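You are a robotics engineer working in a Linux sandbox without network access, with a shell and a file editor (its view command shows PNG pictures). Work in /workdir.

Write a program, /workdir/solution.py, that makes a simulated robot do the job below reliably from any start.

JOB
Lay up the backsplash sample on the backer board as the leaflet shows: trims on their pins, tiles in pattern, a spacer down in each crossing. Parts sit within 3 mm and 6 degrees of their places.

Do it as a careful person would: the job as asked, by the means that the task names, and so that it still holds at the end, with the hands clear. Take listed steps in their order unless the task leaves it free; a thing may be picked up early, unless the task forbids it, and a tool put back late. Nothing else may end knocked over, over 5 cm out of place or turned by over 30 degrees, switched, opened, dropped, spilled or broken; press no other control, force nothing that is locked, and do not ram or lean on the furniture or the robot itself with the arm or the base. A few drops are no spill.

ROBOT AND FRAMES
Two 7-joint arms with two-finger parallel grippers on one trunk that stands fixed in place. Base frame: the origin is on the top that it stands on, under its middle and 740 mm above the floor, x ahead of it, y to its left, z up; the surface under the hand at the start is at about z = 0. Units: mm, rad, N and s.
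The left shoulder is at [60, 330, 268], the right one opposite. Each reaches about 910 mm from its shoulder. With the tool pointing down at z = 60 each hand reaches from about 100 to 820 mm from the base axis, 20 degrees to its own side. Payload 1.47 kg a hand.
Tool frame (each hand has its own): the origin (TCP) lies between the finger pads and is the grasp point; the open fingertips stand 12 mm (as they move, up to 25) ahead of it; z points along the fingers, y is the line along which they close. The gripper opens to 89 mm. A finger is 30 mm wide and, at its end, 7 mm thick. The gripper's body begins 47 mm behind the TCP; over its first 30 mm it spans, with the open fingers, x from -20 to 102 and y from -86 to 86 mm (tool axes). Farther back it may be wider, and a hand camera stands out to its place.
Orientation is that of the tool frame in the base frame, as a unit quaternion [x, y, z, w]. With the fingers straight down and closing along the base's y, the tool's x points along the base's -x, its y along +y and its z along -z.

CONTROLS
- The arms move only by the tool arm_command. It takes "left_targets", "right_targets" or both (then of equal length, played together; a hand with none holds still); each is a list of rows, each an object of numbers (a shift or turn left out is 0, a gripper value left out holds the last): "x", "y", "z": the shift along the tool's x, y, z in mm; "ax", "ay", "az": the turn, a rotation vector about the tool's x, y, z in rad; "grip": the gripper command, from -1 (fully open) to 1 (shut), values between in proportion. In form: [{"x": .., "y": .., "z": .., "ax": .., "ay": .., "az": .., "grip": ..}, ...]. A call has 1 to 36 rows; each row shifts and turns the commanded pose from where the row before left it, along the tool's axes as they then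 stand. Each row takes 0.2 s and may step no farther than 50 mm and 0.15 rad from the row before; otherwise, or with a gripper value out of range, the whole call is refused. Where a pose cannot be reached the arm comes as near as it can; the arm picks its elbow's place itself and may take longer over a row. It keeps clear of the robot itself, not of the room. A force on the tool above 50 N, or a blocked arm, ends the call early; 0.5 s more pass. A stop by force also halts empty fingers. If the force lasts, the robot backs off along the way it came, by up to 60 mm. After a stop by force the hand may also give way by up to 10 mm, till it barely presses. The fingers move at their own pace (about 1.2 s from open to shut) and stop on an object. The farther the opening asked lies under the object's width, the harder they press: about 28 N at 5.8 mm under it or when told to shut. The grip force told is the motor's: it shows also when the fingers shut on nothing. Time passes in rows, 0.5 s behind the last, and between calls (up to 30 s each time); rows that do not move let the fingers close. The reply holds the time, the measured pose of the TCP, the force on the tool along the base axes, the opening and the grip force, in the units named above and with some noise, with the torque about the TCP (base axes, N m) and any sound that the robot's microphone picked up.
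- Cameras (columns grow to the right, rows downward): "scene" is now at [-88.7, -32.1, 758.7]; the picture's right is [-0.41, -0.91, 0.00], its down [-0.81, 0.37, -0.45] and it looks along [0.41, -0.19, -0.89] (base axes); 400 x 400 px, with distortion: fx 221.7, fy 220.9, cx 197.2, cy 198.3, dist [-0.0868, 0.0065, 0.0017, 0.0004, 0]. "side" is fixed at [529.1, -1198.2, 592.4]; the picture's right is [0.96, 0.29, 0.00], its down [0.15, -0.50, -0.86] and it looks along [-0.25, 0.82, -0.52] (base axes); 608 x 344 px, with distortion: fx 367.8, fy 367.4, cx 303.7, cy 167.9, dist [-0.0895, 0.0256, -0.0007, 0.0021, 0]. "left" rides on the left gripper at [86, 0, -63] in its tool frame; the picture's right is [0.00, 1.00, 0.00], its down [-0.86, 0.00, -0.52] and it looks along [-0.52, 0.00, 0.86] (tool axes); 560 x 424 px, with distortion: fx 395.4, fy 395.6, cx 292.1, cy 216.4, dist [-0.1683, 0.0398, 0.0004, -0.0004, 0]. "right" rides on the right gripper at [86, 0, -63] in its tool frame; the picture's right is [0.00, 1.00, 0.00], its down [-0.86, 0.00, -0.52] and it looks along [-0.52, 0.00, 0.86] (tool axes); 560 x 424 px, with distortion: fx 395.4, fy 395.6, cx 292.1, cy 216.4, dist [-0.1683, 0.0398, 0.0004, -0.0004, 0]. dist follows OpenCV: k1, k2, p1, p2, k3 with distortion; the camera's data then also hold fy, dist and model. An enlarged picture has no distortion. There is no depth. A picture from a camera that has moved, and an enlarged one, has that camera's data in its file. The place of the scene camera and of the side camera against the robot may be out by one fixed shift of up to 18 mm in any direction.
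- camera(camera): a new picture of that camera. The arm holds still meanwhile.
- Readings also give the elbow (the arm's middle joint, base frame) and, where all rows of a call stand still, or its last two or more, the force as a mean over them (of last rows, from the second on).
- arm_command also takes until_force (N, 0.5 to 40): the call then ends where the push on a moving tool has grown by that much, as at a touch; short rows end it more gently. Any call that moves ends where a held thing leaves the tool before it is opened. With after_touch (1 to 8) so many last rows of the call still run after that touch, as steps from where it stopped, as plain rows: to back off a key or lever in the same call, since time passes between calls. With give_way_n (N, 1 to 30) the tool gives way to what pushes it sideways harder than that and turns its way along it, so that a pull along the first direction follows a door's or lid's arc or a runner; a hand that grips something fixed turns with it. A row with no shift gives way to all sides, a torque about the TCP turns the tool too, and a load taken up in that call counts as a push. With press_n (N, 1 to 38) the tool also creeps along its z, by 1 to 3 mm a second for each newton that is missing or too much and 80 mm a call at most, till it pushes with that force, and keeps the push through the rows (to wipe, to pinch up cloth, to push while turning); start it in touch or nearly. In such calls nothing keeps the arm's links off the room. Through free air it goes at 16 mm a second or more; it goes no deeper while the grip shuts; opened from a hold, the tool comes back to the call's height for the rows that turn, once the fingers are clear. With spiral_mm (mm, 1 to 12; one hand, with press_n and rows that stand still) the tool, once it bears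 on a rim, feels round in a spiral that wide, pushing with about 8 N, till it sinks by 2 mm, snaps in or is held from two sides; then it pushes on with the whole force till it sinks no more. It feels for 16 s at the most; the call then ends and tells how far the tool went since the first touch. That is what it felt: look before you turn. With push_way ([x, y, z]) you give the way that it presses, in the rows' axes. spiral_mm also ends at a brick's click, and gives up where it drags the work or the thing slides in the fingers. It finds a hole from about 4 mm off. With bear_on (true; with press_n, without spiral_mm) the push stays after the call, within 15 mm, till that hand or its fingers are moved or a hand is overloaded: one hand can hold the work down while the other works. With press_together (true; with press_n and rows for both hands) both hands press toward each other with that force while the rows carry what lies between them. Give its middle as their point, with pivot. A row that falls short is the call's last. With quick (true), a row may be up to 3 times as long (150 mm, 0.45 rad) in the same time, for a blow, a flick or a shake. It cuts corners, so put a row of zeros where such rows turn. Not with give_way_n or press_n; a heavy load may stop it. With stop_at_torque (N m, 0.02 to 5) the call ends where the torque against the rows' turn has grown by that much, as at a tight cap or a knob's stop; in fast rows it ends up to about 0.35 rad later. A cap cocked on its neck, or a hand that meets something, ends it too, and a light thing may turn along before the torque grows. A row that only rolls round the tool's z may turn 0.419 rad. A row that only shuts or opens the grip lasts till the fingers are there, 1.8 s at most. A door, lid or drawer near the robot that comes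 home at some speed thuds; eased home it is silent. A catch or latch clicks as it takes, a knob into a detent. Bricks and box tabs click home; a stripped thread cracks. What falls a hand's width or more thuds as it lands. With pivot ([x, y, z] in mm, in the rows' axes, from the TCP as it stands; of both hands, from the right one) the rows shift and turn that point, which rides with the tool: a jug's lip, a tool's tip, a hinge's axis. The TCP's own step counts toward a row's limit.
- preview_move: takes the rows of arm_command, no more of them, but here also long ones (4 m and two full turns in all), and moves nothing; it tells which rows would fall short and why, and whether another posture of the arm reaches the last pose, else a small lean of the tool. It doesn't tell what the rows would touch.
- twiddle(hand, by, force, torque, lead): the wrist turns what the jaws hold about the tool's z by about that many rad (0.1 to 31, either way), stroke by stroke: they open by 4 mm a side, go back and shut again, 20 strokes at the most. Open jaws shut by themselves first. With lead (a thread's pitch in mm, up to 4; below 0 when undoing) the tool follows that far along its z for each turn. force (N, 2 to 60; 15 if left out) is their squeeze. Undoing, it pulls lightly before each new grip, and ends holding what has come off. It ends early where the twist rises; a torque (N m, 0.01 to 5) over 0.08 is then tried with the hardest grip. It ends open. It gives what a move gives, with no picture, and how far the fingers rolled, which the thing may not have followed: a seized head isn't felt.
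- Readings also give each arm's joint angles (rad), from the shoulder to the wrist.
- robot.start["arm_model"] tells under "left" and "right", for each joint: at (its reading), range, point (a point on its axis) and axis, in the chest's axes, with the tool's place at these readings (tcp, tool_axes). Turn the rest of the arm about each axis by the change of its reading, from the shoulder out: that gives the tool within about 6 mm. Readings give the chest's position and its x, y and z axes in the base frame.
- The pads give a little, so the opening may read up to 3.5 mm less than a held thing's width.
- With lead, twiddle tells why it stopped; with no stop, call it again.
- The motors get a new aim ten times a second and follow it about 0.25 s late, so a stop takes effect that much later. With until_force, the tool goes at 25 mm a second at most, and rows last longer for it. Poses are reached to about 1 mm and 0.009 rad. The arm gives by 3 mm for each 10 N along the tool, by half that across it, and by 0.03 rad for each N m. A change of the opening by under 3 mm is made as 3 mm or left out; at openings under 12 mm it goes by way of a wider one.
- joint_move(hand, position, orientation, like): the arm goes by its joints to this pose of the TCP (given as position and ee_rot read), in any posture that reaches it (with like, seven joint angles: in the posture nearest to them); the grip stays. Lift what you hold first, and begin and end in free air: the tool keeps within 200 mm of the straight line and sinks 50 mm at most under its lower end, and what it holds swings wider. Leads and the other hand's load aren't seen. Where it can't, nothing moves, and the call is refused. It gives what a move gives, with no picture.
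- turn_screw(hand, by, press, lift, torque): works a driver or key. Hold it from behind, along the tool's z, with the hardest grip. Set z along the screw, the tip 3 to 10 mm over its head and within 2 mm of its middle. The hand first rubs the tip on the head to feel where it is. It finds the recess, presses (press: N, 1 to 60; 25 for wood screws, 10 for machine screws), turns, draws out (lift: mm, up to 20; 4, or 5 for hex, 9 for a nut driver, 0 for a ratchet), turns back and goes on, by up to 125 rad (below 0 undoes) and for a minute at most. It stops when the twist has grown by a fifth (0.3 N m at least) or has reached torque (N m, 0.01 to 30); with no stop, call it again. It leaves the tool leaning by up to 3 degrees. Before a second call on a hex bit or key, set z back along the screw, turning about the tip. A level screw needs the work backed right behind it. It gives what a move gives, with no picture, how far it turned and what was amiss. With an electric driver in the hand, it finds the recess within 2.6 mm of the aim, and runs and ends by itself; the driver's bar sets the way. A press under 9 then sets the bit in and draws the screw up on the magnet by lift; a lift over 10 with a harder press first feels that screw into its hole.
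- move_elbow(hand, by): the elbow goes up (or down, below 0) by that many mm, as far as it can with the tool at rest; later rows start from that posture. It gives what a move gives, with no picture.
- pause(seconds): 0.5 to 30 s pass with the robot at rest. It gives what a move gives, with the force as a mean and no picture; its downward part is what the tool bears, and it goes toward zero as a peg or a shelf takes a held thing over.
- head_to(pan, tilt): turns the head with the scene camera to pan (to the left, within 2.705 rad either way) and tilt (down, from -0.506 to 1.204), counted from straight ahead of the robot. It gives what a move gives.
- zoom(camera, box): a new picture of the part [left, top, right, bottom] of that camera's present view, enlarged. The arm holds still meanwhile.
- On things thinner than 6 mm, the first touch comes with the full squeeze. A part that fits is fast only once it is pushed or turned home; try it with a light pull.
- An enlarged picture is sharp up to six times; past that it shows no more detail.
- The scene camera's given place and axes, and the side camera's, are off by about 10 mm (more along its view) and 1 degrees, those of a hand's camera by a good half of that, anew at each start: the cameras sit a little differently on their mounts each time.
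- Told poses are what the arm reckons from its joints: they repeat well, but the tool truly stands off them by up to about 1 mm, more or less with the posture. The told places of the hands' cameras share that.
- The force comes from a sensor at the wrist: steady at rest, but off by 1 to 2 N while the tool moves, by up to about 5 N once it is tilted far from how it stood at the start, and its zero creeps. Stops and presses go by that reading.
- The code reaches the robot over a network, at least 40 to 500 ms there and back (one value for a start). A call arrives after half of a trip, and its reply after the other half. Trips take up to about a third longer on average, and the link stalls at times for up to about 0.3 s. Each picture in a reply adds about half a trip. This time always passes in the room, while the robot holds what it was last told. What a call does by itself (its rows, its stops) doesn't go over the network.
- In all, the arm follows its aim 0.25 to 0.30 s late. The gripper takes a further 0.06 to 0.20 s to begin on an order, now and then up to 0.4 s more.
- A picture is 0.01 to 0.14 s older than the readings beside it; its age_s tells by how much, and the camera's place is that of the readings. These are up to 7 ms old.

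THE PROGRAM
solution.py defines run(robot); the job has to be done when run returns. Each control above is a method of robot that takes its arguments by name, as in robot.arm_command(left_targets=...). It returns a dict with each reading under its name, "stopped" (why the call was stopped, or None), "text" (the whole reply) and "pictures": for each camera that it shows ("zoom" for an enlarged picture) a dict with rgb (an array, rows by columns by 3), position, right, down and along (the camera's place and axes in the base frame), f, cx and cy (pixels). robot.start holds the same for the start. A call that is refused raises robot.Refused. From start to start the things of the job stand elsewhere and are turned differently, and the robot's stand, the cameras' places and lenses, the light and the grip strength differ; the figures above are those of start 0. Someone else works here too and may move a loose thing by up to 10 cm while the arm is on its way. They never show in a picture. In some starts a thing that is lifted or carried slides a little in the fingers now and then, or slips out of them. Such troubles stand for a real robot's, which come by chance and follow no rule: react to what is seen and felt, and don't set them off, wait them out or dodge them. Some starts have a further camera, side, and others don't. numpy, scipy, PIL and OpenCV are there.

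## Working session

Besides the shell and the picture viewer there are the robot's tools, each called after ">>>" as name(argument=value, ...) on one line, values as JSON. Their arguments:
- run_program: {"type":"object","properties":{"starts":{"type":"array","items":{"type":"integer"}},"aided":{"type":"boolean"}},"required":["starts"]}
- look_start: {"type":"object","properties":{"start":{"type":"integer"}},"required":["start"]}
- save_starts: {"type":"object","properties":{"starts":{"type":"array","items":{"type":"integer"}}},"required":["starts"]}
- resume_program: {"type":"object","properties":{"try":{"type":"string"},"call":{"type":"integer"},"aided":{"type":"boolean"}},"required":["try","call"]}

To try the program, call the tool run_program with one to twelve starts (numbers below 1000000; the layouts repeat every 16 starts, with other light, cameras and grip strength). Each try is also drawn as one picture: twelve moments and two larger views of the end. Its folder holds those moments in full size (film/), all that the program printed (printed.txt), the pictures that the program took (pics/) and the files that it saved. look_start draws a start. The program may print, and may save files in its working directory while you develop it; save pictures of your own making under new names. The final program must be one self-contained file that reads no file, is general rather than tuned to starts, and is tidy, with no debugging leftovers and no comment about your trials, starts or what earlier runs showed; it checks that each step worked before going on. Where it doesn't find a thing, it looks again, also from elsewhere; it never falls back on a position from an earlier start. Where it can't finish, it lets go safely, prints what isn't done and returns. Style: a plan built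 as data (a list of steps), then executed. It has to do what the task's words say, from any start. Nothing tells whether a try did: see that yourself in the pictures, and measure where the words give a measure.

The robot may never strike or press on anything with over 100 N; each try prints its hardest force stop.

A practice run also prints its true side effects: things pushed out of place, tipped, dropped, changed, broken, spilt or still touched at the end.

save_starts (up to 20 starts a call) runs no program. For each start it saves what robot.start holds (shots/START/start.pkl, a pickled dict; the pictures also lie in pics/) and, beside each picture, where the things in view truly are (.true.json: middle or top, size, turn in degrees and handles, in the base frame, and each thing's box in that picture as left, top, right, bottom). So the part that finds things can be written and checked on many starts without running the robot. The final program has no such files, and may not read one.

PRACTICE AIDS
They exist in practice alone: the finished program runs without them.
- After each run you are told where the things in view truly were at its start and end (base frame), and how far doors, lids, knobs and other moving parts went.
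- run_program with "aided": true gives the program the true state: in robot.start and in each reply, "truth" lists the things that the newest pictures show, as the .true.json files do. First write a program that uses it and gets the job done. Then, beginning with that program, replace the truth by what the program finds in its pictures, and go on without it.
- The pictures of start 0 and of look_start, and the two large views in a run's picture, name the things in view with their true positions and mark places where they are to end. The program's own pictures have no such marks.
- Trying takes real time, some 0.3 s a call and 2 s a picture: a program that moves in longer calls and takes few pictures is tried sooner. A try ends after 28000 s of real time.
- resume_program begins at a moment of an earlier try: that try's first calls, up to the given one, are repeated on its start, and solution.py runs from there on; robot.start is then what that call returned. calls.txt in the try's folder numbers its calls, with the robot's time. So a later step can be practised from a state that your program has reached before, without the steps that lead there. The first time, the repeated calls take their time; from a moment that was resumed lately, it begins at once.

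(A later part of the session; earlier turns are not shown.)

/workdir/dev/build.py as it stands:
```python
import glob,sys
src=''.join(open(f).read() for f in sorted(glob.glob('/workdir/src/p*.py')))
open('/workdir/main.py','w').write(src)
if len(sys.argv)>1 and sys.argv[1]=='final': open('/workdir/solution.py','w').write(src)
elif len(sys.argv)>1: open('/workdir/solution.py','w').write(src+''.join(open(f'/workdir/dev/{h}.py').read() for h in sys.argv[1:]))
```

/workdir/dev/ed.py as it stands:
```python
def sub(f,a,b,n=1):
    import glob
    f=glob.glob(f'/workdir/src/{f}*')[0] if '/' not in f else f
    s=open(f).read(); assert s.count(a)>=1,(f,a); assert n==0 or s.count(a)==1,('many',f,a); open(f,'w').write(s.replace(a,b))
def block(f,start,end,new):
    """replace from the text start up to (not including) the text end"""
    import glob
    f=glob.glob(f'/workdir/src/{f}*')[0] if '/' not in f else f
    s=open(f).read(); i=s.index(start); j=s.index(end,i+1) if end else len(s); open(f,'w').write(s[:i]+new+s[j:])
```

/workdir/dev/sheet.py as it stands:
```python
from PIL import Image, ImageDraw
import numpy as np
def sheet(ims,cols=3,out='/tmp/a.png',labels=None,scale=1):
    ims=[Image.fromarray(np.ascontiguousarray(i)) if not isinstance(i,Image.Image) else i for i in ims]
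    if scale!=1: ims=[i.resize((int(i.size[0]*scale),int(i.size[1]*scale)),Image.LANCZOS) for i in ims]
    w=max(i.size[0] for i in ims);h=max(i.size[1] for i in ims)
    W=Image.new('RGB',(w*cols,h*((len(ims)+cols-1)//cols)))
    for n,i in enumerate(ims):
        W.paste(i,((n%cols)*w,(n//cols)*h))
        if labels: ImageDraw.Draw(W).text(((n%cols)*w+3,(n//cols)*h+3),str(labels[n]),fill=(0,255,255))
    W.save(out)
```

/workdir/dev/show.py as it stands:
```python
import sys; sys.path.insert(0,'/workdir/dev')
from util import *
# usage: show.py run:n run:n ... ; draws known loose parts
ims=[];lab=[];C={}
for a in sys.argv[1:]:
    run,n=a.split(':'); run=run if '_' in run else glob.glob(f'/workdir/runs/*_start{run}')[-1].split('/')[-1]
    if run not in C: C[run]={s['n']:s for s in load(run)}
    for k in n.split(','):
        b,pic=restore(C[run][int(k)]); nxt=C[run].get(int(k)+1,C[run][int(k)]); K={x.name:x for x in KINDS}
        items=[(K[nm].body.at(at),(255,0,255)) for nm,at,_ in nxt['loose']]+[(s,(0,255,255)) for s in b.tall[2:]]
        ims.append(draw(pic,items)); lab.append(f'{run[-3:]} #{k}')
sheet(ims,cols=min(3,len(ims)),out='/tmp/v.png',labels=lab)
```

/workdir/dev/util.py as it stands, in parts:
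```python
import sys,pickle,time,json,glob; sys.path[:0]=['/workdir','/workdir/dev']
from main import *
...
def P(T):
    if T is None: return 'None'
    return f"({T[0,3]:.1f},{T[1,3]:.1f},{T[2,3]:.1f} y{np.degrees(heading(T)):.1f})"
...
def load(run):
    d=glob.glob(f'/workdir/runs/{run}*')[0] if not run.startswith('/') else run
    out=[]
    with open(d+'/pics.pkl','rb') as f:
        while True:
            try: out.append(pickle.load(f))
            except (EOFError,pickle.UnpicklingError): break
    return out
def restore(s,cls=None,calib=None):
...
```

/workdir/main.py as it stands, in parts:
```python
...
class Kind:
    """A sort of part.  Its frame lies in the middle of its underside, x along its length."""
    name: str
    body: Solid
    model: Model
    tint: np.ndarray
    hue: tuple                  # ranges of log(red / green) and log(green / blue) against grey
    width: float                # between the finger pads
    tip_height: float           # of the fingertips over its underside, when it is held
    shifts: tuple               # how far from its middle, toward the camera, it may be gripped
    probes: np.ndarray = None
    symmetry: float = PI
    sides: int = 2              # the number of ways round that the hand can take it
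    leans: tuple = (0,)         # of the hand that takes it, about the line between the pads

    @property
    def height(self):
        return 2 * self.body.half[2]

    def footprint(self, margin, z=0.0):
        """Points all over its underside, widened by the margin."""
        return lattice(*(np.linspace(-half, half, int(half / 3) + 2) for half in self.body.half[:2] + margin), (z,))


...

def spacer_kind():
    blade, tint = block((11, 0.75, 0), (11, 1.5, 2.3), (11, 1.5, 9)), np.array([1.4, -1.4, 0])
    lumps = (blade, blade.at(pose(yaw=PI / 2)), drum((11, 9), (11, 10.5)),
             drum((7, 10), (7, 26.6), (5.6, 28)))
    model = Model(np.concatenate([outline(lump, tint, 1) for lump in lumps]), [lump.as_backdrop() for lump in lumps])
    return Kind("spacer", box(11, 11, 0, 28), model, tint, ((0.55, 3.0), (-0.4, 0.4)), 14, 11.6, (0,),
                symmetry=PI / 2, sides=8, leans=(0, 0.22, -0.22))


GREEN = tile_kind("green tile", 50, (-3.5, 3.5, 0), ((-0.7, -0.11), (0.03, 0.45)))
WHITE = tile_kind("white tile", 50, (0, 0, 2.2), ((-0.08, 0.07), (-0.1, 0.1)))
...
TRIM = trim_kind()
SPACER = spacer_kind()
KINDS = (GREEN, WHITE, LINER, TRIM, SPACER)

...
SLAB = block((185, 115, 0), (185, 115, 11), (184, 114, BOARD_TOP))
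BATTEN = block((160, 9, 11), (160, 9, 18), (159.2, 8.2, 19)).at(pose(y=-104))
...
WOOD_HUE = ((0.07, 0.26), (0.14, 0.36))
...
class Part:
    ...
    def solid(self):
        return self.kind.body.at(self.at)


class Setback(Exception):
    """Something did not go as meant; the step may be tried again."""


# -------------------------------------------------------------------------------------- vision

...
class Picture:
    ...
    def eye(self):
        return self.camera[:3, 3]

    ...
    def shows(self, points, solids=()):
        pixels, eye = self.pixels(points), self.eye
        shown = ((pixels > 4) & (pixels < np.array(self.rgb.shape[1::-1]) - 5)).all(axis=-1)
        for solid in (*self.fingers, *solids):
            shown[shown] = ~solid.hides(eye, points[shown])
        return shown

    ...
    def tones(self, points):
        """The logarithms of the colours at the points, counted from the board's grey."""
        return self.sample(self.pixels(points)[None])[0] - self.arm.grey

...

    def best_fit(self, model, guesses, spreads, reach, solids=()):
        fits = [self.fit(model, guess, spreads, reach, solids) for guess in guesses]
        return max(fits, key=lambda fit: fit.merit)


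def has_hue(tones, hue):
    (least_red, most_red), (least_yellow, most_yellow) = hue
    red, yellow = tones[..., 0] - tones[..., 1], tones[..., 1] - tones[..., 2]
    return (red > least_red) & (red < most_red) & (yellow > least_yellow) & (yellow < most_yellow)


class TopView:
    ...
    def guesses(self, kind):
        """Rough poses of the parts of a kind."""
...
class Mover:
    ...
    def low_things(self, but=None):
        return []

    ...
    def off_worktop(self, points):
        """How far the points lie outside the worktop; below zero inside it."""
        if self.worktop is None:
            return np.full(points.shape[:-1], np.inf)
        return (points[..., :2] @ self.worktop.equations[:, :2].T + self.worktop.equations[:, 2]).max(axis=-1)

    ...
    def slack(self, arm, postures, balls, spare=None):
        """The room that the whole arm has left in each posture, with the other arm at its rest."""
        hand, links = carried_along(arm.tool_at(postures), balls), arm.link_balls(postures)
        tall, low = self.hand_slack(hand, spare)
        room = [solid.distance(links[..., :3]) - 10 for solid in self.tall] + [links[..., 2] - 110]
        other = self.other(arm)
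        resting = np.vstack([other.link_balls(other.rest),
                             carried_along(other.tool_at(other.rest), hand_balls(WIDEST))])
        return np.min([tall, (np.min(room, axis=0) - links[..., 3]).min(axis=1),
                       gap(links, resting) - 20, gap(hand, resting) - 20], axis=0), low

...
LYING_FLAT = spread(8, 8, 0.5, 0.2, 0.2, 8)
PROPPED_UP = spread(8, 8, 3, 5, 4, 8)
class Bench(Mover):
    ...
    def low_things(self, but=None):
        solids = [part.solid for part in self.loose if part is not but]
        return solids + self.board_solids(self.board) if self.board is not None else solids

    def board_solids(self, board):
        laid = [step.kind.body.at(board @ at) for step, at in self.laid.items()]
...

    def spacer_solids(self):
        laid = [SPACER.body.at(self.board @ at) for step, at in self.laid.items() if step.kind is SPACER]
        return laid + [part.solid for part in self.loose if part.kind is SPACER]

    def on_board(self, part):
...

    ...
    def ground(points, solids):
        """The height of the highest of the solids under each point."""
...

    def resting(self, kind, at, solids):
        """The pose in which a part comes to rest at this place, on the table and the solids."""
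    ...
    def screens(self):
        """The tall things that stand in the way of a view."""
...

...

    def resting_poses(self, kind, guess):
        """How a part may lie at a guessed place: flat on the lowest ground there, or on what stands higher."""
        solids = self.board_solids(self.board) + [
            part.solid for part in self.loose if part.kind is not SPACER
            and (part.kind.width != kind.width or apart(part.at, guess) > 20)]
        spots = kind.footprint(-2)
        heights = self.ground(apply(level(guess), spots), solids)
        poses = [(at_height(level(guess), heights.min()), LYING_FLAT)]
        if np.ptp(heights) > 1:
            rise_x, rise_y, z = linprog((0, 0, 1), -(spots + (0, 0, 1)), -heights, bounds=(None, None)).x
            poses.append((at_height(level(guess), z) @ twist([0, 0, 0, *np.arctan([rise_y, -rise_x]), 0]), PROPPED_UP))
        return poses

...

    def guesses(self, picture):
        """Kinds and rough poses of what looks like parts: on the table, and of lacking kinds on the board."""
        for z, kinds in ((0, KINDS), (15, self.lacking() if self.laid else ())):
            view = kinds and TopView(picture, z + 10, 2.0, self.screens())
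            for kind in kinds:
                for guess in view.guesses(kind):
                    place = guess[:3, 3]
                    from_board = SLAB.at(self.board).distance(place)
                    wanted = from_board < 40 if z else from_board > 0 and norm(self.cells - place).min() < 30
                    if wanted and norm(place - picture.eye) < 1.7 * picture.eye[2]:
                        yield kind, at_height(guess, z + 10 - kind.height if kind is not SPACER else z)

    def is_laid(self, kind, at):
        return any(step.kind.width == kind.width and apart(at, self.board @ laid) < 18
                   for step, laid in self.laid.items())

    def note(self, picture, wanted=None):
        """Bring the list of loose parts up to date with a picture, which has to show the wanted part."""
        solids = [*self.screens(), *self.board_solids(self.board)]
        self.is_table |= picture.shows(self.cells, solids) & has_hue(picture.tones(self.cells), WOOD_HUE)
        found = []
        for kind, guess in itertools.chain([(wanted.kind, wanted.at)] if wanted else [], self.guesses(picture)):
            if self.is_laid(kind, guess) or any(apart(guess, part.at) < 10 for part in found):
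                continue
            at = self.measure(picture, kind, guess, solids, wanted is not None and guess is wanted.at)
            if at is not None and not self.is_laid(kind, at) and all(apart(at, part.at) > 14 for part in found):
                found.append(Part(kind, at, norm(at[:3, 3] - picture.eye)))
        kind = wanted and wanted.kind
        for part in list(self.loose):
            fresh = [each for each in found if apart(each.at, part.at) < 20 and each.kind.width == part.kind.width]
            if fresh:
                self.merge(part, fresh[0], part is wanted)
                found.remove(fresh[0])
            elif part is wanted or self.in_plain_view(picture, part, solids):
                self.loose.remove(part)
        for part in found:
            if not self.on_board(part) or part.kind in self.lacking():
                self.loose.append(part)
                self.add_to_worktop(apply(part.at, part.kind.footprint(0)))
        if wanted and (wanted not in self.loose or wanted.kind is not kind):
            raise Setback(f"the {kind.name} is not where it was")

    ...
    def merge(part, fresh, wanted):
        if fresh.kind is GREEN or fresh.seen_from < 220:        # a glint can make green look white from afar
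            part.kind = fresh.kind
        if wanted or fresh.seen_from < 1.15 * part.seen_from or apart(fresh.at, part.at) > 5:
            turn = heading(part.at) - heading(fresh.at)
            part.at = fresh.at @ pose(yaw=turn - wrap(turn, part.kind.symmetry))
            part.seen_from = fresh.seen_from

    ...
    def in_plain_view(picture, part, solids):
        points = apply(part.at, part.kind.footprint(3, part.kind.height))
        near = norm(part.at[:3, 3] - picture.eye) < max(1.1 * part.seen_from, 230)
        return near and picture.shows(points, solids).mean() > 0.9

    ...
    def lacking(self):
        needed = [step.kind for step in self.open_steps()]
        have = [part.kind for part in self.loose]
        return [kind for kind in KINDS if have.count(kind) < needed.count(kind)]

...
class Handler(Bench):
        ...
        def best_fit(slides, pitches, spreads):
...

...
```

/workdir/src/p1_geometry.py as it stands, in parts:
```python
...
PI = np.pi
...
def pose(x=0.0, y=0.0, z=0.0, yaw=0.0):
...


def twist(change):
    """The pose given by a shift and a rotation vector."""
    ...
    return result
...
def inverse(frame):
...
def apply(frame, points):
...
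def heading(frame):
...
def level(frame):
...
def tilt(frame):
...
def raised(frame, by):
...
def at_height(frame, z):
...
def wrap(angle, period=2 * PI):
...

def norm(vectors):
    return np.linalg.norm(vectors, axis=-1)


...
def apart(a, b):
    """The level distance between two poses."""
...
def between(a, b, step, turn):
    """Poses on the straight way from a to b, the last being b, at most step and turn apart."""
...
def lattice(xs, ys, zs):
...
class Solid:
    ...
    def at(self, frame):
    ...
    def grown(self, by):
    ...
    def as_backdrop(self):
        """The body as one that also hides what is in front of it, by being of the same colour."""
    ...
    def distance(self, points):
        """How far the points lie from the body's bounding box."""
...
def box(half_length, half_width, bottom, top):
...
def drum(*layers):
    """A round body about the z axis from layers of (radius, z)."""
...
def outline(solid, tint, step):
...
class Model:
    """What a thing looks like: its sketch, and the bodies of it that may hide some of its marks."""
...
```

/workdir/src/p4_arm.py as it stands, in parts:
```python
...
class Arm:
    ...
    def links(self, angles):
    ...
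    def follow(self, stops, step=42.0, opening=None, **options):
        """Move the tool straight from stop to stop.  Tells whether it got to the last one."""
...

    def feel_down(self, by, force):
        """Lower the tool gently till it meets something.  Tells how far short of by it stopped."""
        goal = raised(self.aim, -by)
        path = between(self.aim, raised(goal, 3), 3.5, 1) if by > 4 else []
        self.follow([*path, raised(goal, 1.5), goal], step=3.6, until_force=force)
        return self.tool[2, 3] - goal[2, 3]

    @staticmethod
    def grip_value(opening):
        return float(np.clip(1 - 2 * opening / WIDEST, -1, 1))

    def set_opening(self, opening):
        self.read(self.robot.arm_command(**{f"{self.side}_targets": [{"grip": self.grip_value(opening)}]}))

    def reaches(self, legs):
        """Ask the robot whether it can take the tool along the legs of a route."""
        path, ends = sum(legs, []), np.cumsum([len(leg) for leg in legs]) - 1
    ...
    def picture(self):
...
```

```bash
cd /workdir; cat > /tmp/e3.py <<'E'
import sys; sys.path.insert(0,'/workdir/dev')
from ed import *
block('p6','''    def resting_poses(self, kind, guess):''','''    @staticmethod
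    def has_colour''','''    def propped_poses(self, kind, guess, solids):
        """Poses in which a part near a guessed place may lean on what is round it."""
        if tilt(guess) > 0.02:
            yield guess
        if np.ptp(self.ground(apply(level(guess), kind.footprint(15)), solids)) > 1:
            floor = self.resting(kind, guess, solids)
            yield floor
            for roll, pitch in ((0.25, 0), (0.5, 0), (0, 0.15), (0.25, 0.15), (0.25, -0.15)):
                lift = np.sin([abs(pitch), roll]) @ kind.body.half[:2]
                z = max(lift, floor[2, 3])
                yield from (at_height(level(guess), z) @ twist([0, 0, 0, side * roll, side * pitch, 0]) for side in (-1, 1))

    def measure(self, picture, kind, guess, screens, known=False):
        """Fit a loose part near a guess, flat if that agrees well.  Gives its pose, or None if it is not there."""
        sight = apply(guess, (0, 0, kind.height)) - picture.eye
        fixed = self.board_solids(self.board)
        props = fixed + [part.solid for part in self.loose if part.kind.width != kind.width or apart(part.at, guess) > 20]

        def fit_from(starts, spreads):
            starts = [pose(*sight[:2] * (start - guess)[2, 3] / sight[2]) @ start for start in starts]
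            fits = [picture.fit(kind.model, start, spreads, 7, screens) for start in starts]
            for fit in sorted(fits, key=lambda each: -each.merit):
                underside = apply(fit.at, kind.footprint(-3))
                if (fit.hits >= 18 and fit.pinning >= 3 and fit.support >= (0.55 if fit.at[2, 3] < 1.5 or known else 0.65)
                        and (self.ground(underside, fixed) < underside[:, 2] + 4).all()
                        and (known and kind is not WHITE or self.has_colour(picture, kind, fit.at, screens))):
                    return fit

        floor = self.ground(apply(level(guess), kind.footprint(-2)), props).min()
        turns = np.arange(0, PI / 2, PI / 10) if kind is SPACER and picture.eye[2] < 220 else (0,)
        flat = fit_from([at_height(level(guess), floor) @ pose(yaw=turn) for turn in turns], LYING_FLAT)
        if kind is not SPACER and (flat is None or flat.support < 0.88):
            propped = fit_from(self.propped_poses(kind, guess, props), PROPPED_UP)
            if propped and (flat is None or propped.support > flat.support + 0.12):
                return propped.at
        return flat and level(at_height(flat.at, floor))

''')
sub('p6','''        return any(step.kind.width == kind.width and apart(at, self.board @ laid) < 18
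                   for step, laid in self.laid.items())''','''        return any(step.kind.width == kind.width and apart(at, self.board @ laid) < (18 if step.kind is kind else 8)
                   for step, laid in self.laid.items())''')
E
python3 /tmp/e3.py; python3 dev/build.py
cat > dev/note_eval.py <<'E'
import sys,re; sys.path.insert(0,'/workdir/dev')
from util import *
from multiprocessing import Pool
cv2.setNumThreads(1)
data=pickle.load(open('/tmp/noted.pkl','rb'))
def odd(x): return x['tilt']>2 or min(abs(x['centre'][2]-5),abs(x['centre'][2]-17))>1.5
def one(k):
    s=data[k]; b,pic=restore(s); T=[x for x in s['truth'] if 'tile' in x['name'] or 'trim' in x['name']]
    O=[x for x in T if 'tile' in x['name'] and odd(x)]
    near=lambda p,x:norm(p.at[:2,3]-x['centre'][:2])
    w=None
    if s['wanted']:
        xy=[float(v) for v in s['wanted'].split(',')[:2]]; w=min(b.loose,key=lambda p:norm(p.at[:2,3]-xy))
    b.loose=[p for p in b.loose if p is w or all(near(p,x)>25 for x in O)]
    before={id(p):p.at for p in b.loose}; t=time.process_time(); out=[]
    try: b.note(pic,w)
    except Setback: out.append(('lostwanted',s['run'],s['n'],w.kind.name))
    t=time.process_time()-t
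    for p in b.loose:
        if p.kind.width==14 or (id(p) in before and before[id(p)] is p.at): continue
        c=apply(p.at,(0,0,p.kind.height/2)); x=min(T,key=lambda x:norm(c-x['centre'])) if T else None
        if x is None or norm(c-x['centre'])>25: out.append(('ghost',s['run'],s['n'],p.kind.name,P(inverse(b.board)@p.at),round(np.degrees(tilt(p.at))))); continue
        out.append(('odd' if x in O else 'flat',s['run'],s['n'],round(norm(c-x['centre']),1),round(np.degrees(tilt(p.at))),x['tilt'],round(p.seen_from)))
    for x in O:
        if all(near(p,x)>25 for p in b.loose):
            pts=np.array(x['centre'])+lattice((-40,40),(-40,40),(0,))
            if pic.shows(pts,b.screens()).all(): out.append(('missed',s['run'],s['n'],round(norm(pic.eye-x['centre']))))
    return out,t
with Pool(12) as p: R=p.map(one,range(len(data)),8)
out=sum((r[0] for r in R),[]); print('cpu',np.percentile([r[1] for r in R],[50,90,100]))
F=[o for o in out if o[0]=='flat']; print('flat',len(F),'err',np.percentile([o[3] for o in F],[50,95,100]),'tilted',[o[1:] for o in F if o[4]>1][:25])
print('odd',' '.join(f"{o[1]}#{o[2]}:e{o[3]},{o[4]}/{o[5]},d{o[6]}" for o in out if o[0]=='odd' and (o[3]>4 or abs(o[4]-o[5])>4)),'of',sum(o[0]=='odd' for o in out))
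for k in ('missed','ghost','lostwanted'): L=[o[1:] for o in out if o[0]==k]; print(k,len(L),L[:14])
E
nproc; time OMP_NUM_THREADS=1 OPENBLAS_NUM_THREADS=1 python3 dev/note_eval.py
```

```text
2
cpu [0.23 0.68 1.46]
flat 559 err [ 1.4  15.32 24.2 ] tilted [('201', 204, np.float64(2.0), 3, 0, 180), ('204', 216, np.float64(16.7), 12, 0, 353), ('204', 230, np.float64(15.9), 12, 0, 354), ('204', 271, np.float64(21.7), 20, 0, 320), ('204', 272, np.float64(17.4), 10, 0, 314), ('204', 273, np.float64(15.2), 11, 0, 356), ('204', 274, np.float64(15.3), 12, 0, 244), ('204', 279, np.float64(14.8), 8, 0, 262), ('204', 284, np.float64(17.1), 6, 0, 454), ('204', 288, np.float64(23.4), 4, 0, 575), ('204', 292, np.float64(16.4), 5, 0, 524), ('204', 299, np.float64(7.2), 2, 0, 425), ('204', 309, np.float64(16.0), 12, 0, 340), ('204', 310, np.float64(14.2), 11, 0, 240), ('204', 311, np.float64(13.4), 11, 0, 213), ('204', 318, np.float64(16.8), 12, 0, 354), ('204', 319, np.float64(11.7), 10, 0, 246), ('204', 324, np.float64(16.5), 12, 0, 272), ('204', 326, np.float64(14.7), 2, 0, 564), ('204', 330, np.float64(18.5), 6, 0, 452), ('204', 362, np.float64(15.1), 6, 0, 285), ('204', 363, np.float64(15.5), 11, 0, 355), ('204', 364, np.float64(13.7), 12, 0, 244), ('206', 24, np.float64(23.7), 15, 0, 186), ('206', 192, np.float64(13.1), 11, 0, 312)]
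odd 205#131:e2.7,23/6,d182 207#42:e1.7,10/18,d379 207#53:e2.2,10/18,d381 of 48
missed 2 [('205', 119, 318), ('205', 148, 356)]
ghost 12 [('201', 255, 'blue liner', '(-582.2,454.3,0.0 y89.8)', 0), ('203', 17, 'trim', '(452.8,-11.2,0.0 y108.3)', 0), ('203', 21, 'trim', '(450.9,-6.2,0.0 y108.2)', 0), ('203', 22, 'trim', '(450.7,-5.8,0.0 y108.3)', 0), ('204', 281, 'blue liner', '(128.2,28.8,31.7 y179.5)', 6), ('206', 25, 'trim', '(390.4,22.5,0.0 y91.8)', 0), ('206', 196, 'blue liner', '(-111.4,15.6,36.6 y179.4)', 14), ('206', 211, 'blue liner', '(67.3,48.8,30.5 y-173.4)', 7), ('206', 246, 'blue liner', '(68.4,46.8,28.6 y174.7)', 5), ('206', 281, 'blue liner', '(67.4,49.9,31.0 y173.2)', 7), ('206', 318, 'blue liner', '(-118.3,15.2,32.5 y-179.9)', 7), ('206', 328, 'blue liner', '(-121.6,50.3,31.2 y175.3)', 7)]
lostwanted 0 []
real	3m4.404s
user	5m48.548s
sys	0m12.579s
```

```bash
cd /workdir; cat > /tmp/e4.py <<'E'
import sys; sys.path.insert(0,'/workdir/dev')
from ed import *
block('p6','''    def measure(self, picture, kind, guess, screens, known=False):''','''    @staticmethod
    def has_colour''','''    def measure(self, picture, kind, guess, known=False):
        """Fit a loose part near a guess, flat if that agrees well.  Gives its pose, or None if it is not there."""
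        others = [part for part in self.loose if part.kind.width != kind.width or apart(part.at, guess) > 20]
        others += [Part(step.kind, self.board @ at) for step, at in self.laid.items()]
        props = [SLAB.at(self.board), BATTEN.at(self.board), *(part.solid for part in others)]
        screens = self.screens() + props
        twins = [part.solid.grown(1.5).as_backdrop() for part in others if part.kind is kind]
        sight = apply(guess, (0, 0, kind.height)) - picture.eye

        def is_sound(fit):
            underside = apply(fit.at, kind.footprint(-3))
            return (fit.hits >= 18 and fit.pinning >= 3 and fit.support >= (0.55 if fit.at[2, 3] < 1.5 or known else 0.65)
                    and (underside[:, 2] - self.ground(underside, self.board_solids(self.board))).min() > -4
                    and (underside[:, 2] - self.ground(underside, props)).min() < 4
                    and (known and kind is not WHITE or self.has_colour(picture, kind, fit.at, screens)))

        def fit_from(starts, spreads):
            starts = [pose(*sight[:2] * (start - guess)[2, 3] / sight[2]) @ start for start in starts]
            fits = [picture.fit(kind.model, start, spreads, 7, screens + twins) for start in starts]
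            return next(filter(is_sound, sorted(fits, key=lambda fit: -fit.merit)), None)

        floor = self.ground(apply(level(guess), kind.footprint(-2)), props).min()
        turns = np.arange(0, PI / 2, PI / 10) if kind is SPACER and picture.eye[2] < 220 else (0,)
        flat = fit_from([at_height(level(guess), floor) @ pose(yaw=turn) for turn in turns], LYING_FLAT)
        if kind is not SPACER and (flat is None or flat.support < 0.88):
            propped = fit_from(self.propped_poses(kind, guess, props), PROPPED_UP)
            if propped and (flat is None or propped.support > flat.support + 0.12):
                return propped.at
        return flat and level(at_height(flat.at, floor))

''')
sub('p6','self.measure(picture, kind, guess, solids, wanted is not None','self.measure(picture, kind, guess, wanted is not None')
sub('p6','''            elif part is wanted or self.in_plain_view(picture, part, solids):''','''            elif part is wanted or self.in_plain_view(picture, part):''')
sub('p6','''    @staticmethod
    def in_plain_view(picture, part, solids):
''','''    def in_plain_view(self, picture, part):
''')
sub('p6','''picture.shows(points, solids).mean() > 0.9''','''picture.shows(points, self.screens() + self.low_things(part)).mean() > 0.9''')
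sub('p6','''        solids = [*self.screens(), *self.board_solids(self.board)]
        self.is_table |= picture.shows(self.cells, solids) & has_hue(picture.tones(self.cells), WOOD_HUE)
''','''        shown = picture.shows(self.cells, self.screens() + self.board_solids(self.board))
        self.is_table |= shown & has_hue(picture.tones(self.cells), WOOD_HUE)
''')
block('p3','''    def best_fit(self''','''
def has_hue''','')
sub('/workdir/dev/note_eval.py','''with Pool(12) as p: R=p.map(one,range(len(data)),8)''','''keep=[k for k,s in enumerate(data) if not (s['run']=='204' and s['n']>206 or s['run']=='206' and s['n']>182 or s['run']=='201' and s['n']>240 or s['run']=='207' and s['n']>160)]
if len(sys.argv)>1: keep=[k for k in keep if any('tile' in x['name'] and odd(x) for x in data[k]['truth'])]
with Pool(2) as p: R=p.map(one,keep,8)''')
sub('/workdir/dev/note_eval.py',"round(norm(c-x['centre']),1)","round(float(norm(c-x['centre'])),1)")
E
python3 /tmp/e4.py; python3 dev/build.py; grep -n "best_fit" src/*; time OMP_NUM_THREADS=1 OPENBLAS_NUM_THREADS=1 python3 dev/note_eval.py
```

```text
src/p7_handler.py:89:        def best_fit(slides, pitches, spreads):
src/p7_handler.py:96:        fit = best_fit((0, -6, 6), (0,), slid)
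src/p7_handler.py:98:            tipped = best_fit(range(-32, 33, 8), (0, -0.12, 0.12, -0.25, 0.25), np.maximum(slid, TIPPED))
cpu [0.17 0.48 1.29]
flat 498 err [ 1.3   2.91 20.  ] tilted [('201', 204, 2.0, 3, 0, 180)]
odd 201#163:e3.4,9/15,d355 207#42:e1.7,10/18,d379 207#53:e2.2,10/18,d381 of 47
missed 2 [('205', 119, 318), ('205', 148, 356)]
ghost 0 []
lostwanted 3 [('202', 30, 'trim'), ('203', 21, 'trim'), ('203', 22, 'trim')]
real	1m24.847s
user	2m44.752s
sys	0m1.955s
```

```bash
cd /workdir; python3 dev/show.py 202:30 203:17,21,22 205:119,148; dev/L 012_start203 118 131 | grep "note\|pick"
```

```text
[ 121.5 c77] note wanted (317.9,-748.8,0.0 y21.1) #21 green:4 white:5 blue :3 trim:2 space:6
[ 124.7 c81] note wanted (318.3,-748.5,0.0 y21.1) #22 green:4 white:5 blue :3 trim:2 space:6
[ 129.6 c83] pick_up trim (318.3,-748.5,0.0 y21.1) hold (5.0,0.0,28.0 y0.0) w 16.1 TRUE [287.0, -760.0, 6.0] y111.0 t0
```

View /tmp/v.png

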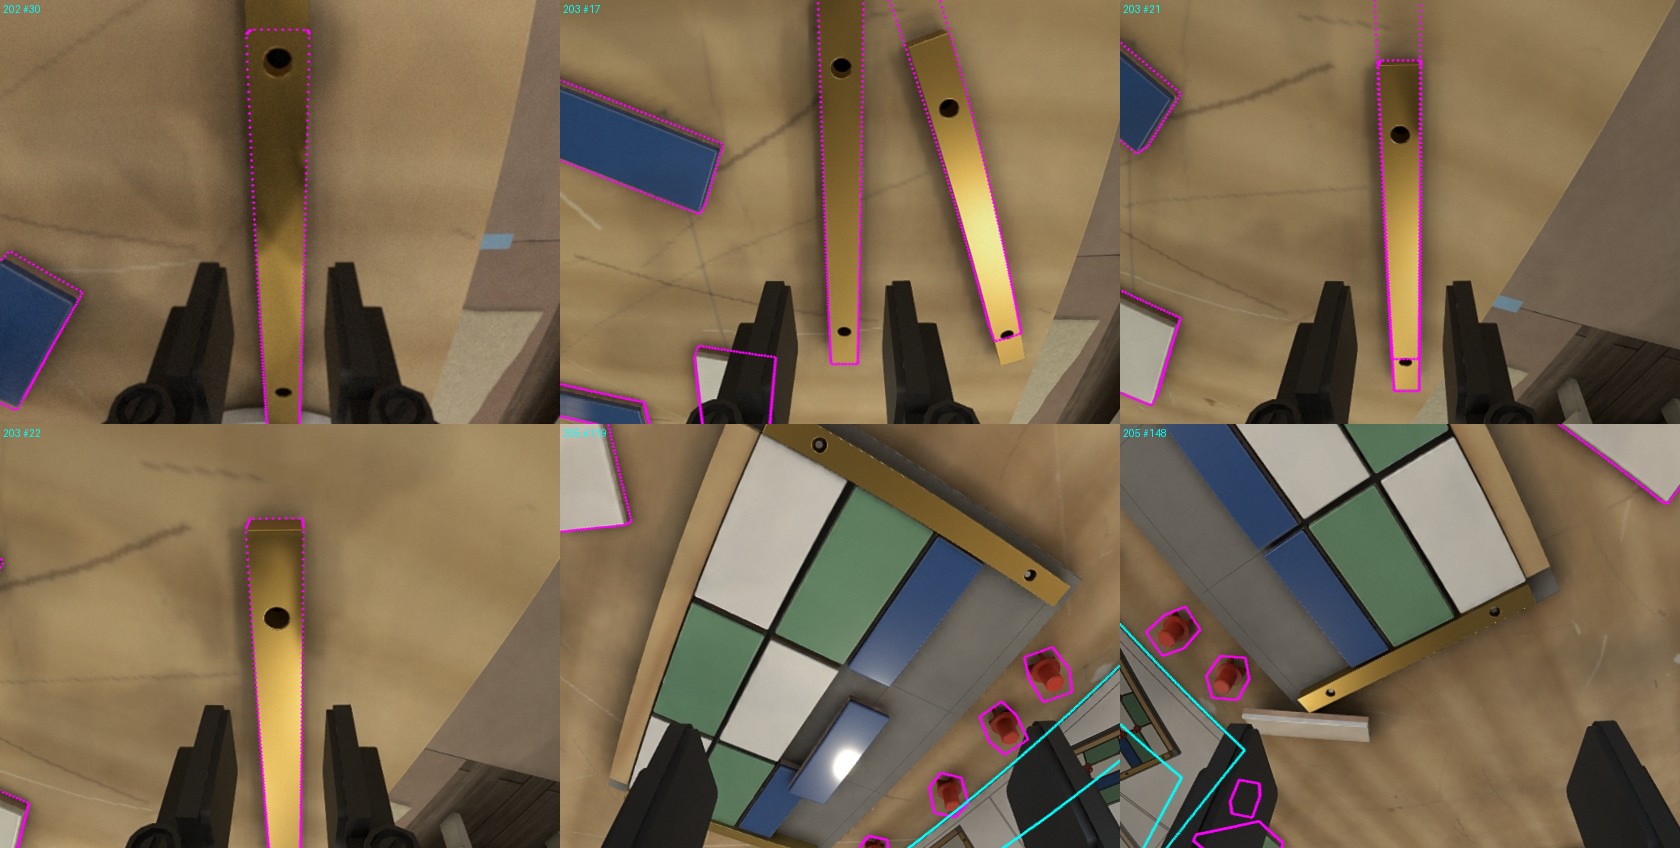

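```bash
cd /workdir; cat > /tmp/e5.py <<'E'
import sys; sys.path.insert(0,'/workdir/dev')
from ed import *
sub('p2','''        return self.kind.body.at(self.at)

''','''        return self.kind.body.at(self.at)

    def may_be(self, kind, at):
        """Whether something of that kind at that pose has to be this part."""
        overlaps = self.solid.distance(at[:3, 3]) < 3 and abs((at - self.at)[2, 3]) < 3
        return kind.width == self.kind.width and (overlaps or apart(at, self.at) < 20)

''')
sub('p6','''[part for part in self.loose if part.kind.width != kind.width or apart(part.at, guess) > 20]''','''[part for part in self.loose if not part.may_be(kind, guess)]''')
sub('p6','''[each for each in found if apart(each.at, part.at) < 20 and each.kind.width == part.kind.width]''','''[each for each in found if part.may_be(each.kind, each.at)]''')
sub('p6','''            if at is not None and not self.is_laid(kind, at) and all(apart(at, part.at) > 14 for part in found):
''','''            if not (at is None or self.is_laid(kind, at)
                    or any(apart(at, part.at) < 14 or part.may_be(kind, at) for part in found)):
''')
sub('p6','''        flat = fit_from([at_height(level(guess), floor) @ pose(yaw=turn) for turn in turns], LYING_FLAT)
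''','''        start = at_height(level(guess), floor)
        flat = fit_from([start @ pose(yaw=turn) for turn in turns], LYING_FLAT)
        if kind is not SPACER and (flat is None or flat.pinning < 8):         # its ends may lie out of reach
            flat = fit_from([start @ pose(x) for x in range(-36, 37, 12)], LYING_FLAT)
''')
E
python3 /tmp/e5.py; python3 dev/build.py; sed -i "s/print('flat',len(F)/print([o[1:] for o in F if o[3]>5]); print('flat',len(F)/" dev/note_eval.py; time OMP_NUM_THREADS=1 OPENBLAS_NUM_THREADS=1 python3 dev/note_eval.py
```

```text
cpu [0.16 0.53 1.89]
[('200', 15, 5.4, 0, 0, 608), ('200', 20, 22.3, 0, 0, 207)]
flat 504 err [ 1.3  2.9 22.3] tilted [('201', 204, 2.0, 3, 0, 180)]
odd 201#163:e3.4,9/15,d355 207#42:e1.7,10/18,d379 207#53:e2.2,10/18,d381 of 48
missed 2 [('205', 119, 318), ('205', 148, 356)]
ghost 0 []
lostwanted 0 []
real	1m27.511s
user	2m50.160s
sys	0m1.939s
```

```bash
cd /workdir; cat > /tmp/e6.py <<'E'
import sys; sys.path.insert(0,'/workdir/dev')
from ed import *
# ---- p1
sub('p1','''def norm(vectors):''','''def pitched(angle):
    return twist([0, 0, 0, 0, angle, 0])


def turned_like(frame, model, period):
    """The frame, turned by whole periods to head as nearly as it can like the model."""
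    turn = heading(model) - heading(frame)
    return frame @ pose(yaw=turn - wrap(turn, period))


def norm(vectors):''')
# ---- p2
sub('p2','''    leans: tuple = (0,)         # of the hand that takes it, about the line between the pads

''','''    leans: tuple = (0,)         # of the hand that takes it, about the line between the pads

    @property
    def is_spacer(self):
        return self.probes is None

''')
block('p2','''def spacer_kind():''','''GREEN = ''','''def spacer_kind(name, body, lie, **grip):
    """A cross of blades under a flange and a knob.  The roll of a fallen one's blades is left open."""
    blade, tint = block((11, 0.75, 0), (11, 1.5, 2.3), (11, 1.5, 9)), np.array([1.4, -1.4, 0])
    head = [drum((11, 9), (11, 10.5)), drum((7, 10), (7, 26.6), (5.6, 28))]
    cross = [blade, blade.at(pose(yaw=PI / 2))]
    drawn, plain = (head, [drum((11, 0), (11, 9))]) if tilt(lie) else (cross + head, [])
    model = Model(np.concatenate([outline(lump.at(lie), tint, 1) for lump in drawn]),
                  [lump.at(lie).as_backdrop() for lump in drawn + plain])
    return Kind(name, body, model, tint, ((0.55, 3.0), (-0.4, 0.4)), 14, **grip)


''')
sub('p2','''SPACER = spacer_kind()
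''','''SPACER = spacer_kind("spacer", box(11, 11, 0, 28), pose(),
                     tip_height=11.6, shifts=(0,), symmetry=PI / 2, sides=8, leans=(0, 0.22, -0.22))
ON_ITS_SIDE = pose(-2.75, 0, 10.67) @ pitched(1.815) @ pose(z=-10.5)        # on the rims of flange and knob
FALLEN = spacer_kind("fallen spacer", box(15.6, 11, 0, 24), ON_ITS_SIDE,
                     tip_height=1.2, shifts=(12.5,), symmetry=2 * PI, sides=1, leans=(-0.28,))
RIGHTED = pose(9.5) @ pitched(0.35) @ pose(-9.5) @ inverse(ON_ITS_SIDE)     # let go like this, it rocks upright
''')
# ---- p4
sub('p4','''    def feel_down(self, by, force):
        """Lower the tool gently till it meets something.  Tells how far short of by it stopped."""
        goal = raised(self.aim, -by)
        path = between(self.aim, raised(goal, 3), 3.5, 1) if by > 4 else []
        self.follow([*path, raised(goal, 1.5), goal], step=3.6, until_force=force)
''','''    def feel_down(self, by, force, slowly=3):
        """Lower the tool, the last bit slowly, till it meets something.  Tells how far short of by it stopped."""
        goal = raised(self.aim, -by)
        path = between(self.aim, raised(goal, min(slowly, by - 0.5)), 3.5, 1)
        self.follow(path + between(path[-1], goal, 1.51, 1), step=3.6, until_force=force)
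''')
# ---- p5
sub('p5','''        room = [solid.distance(links[..., :3]) - 10 for solid in self.tall] + [links[..., 2] - 110]
''','''        room = [solid.distance(links[..., :3]) - 10 for solid in self.tall]
        room.append(links[..., 2] - np.clip(110 + self.off_worktop(links), 45, 110))
''')
# ---- p6
sub('p6','''[part.solid for part in self.loose if part.kind is SPACER]''','''[part.solid for part in self.loose if part.kind.is_spacer]''')
block('p6','''    def measure(self, picture''','''    def guesses(self, picture):''','''    def measure(self, picture, kind, guess, known=False):
        """Fit a loose part near a guess, lying as usual if that agrees well.  Gives None if it is not there."""
        others = [part for part in self.loose if not part.may_be(kind, guess)]
        others += [Part(step.kind, self.board @ at) for step, at in self.laid.items()]
        props = [SLAB.at(self.board), BATTEN.at(self.board), *(part.solid for part in others)]
        screens = self.screens() + props
        twins = [part.solid.grown(1.5).as_backdrop() for part in others if part.kind.hue == kind.hue]
        sight = apply(guess, (0, 0, kind.height)) - picture.eye

        def is_sound(kind, fit):
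            underside = apply(fit.at, kind.footprint(-3))
            sunk = (self.ground(underside, self.board_solids(self.board)) - underside[:, 2]).max()
            afloat = (underside[:, 2] - self.ground(underside, props)).min()
            return (fit.hits >= 18 and fit.pinning >= 3 and fit.support >= (0.55 if fit.at[2, 3] < 1.5 or known else 0.65)
                    and sunk < (10 if kind is SPACER else 4) and afloat < 4
                    and (known and kind is not WHITE or self.has_colour(picture, kind, fit.at, screens)))

        def fit_from(kind, starts, spreads):
            starts = [pose(*sight[:2] * (start - guess)[2, 3] / sight[2]) @ start for start in starts]
            fits = [picture.fit(kind.model, start, spreads, 7, screens + twins) for start in starts]
            return next((fit for fit in sorted(fits, key=lambda each: -each.merit) if is_sound(kind, fit)), None)

        heights = self.ground(apply(level(guess), kind.footprint(-2)), props)
        if kind.is_spacer:
            kind, other_kind = SPACER, FALLEN
            starts = [at_height(level(guess), z) for z in {heights.min().round(), np.median(heights).round()}]
            usual = fit_from(kind, [start @ pose(yaw=k * PI / 10) for start in starts for k in range(5)], LYING_FLAT)
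            odd_ways = [start @ pose(yaw=k * PI / 6) for start in starts for k in range(12)], LYING_FLAT
        else:
            other_kind, start = kind, at_height(level(guess), heights.min())
            usual = fit_from(kind, [start], LYING_FLAT)
            if usual is None or usual.pinning < 8:          # its ends may lie out of reach
                usual = fit_from(kind, [start @ pose(x) for x in range(-36, 37, 12)], LYING_FLAT)
            odd_ways = self.propped_poses(kind, guess, props), PROPPED_UP
        odd = None if usual and usual.support > 0.88 else fit_from(other_kind, *odd_ways)
        if odd and (usual is None or odd.support > usual.support + 0.12):
            return Part(other_kind, odd.at, norm(odd.at[:3, 3] - picture.eye))
        return usual and Part(kind, level(usual.at), norm(usual.at[:3, 3] - picture.eye))

    @staticmethod
    def has_colour(picture, kind, at, solids):
        face = apply(at, kind.footprint(-4, kind.height - 14 * kind.is_spacer))
        shown = picture.shows(face, solids)
        if shown.mean() < 0.4:
            return False
        tones = picture.tones(face[shown])
        if kind is WHITE:       # the board has its hue, but is darker
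            return has_hue(tones, kind.hue).mean() > 0.6 and (at[2, 3] < 1.5 or tones.mean() > 0.2)
        return has_hue(tones, kind.hue).mean() > 0.25

''')
block('p6','''            at = self.measure(picture, kind, guess, wanted''','''        kind = wanted and wanted.kind''','''            fresh = self.measure(picture, kind, guess, wanted is not None and guess is wanted.at)
            if fresh and not (self.is_laid(kind, fresh.at)
                              or any(apart(fresh.at, part.at) < 14 or part.may_be(kind, fresh.at) for part in found)):
                found.append(fresh)
''')
sub('p6','''            if not self.on_board(part) or part.kind in self.lacking():''','''            if not self.on_board(part) or part.kind.hue in [each.hue for each in self.lacking()]:''')
block('p6','''        if fresh.kind is GREEN or''','''    def in_plain_view''','''        if fresh.kind is GREEN or fresh.seen_from < 220:        # a glint can make green look white from afar
            part.kind = fresh.kind
        if wanted or fresh.seen_from < 1.15 * part.seen_from or apart(fresh.at, part.at) > 5:
            part.at, part.seen_from = turned_like(fresh.at, part.at, part.kind.symmetry), fresh.seen_from

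''')
sub('p6','''        have = [part.kind for part in self.loose]''','''        have = [SPACER if part.kind is FALLEN else part.kind for part in self.loose]''')
E
python3 /tmp/e6.py; python3 dev/build.py; python3 -c "import main"
```

```text
(no output)
```

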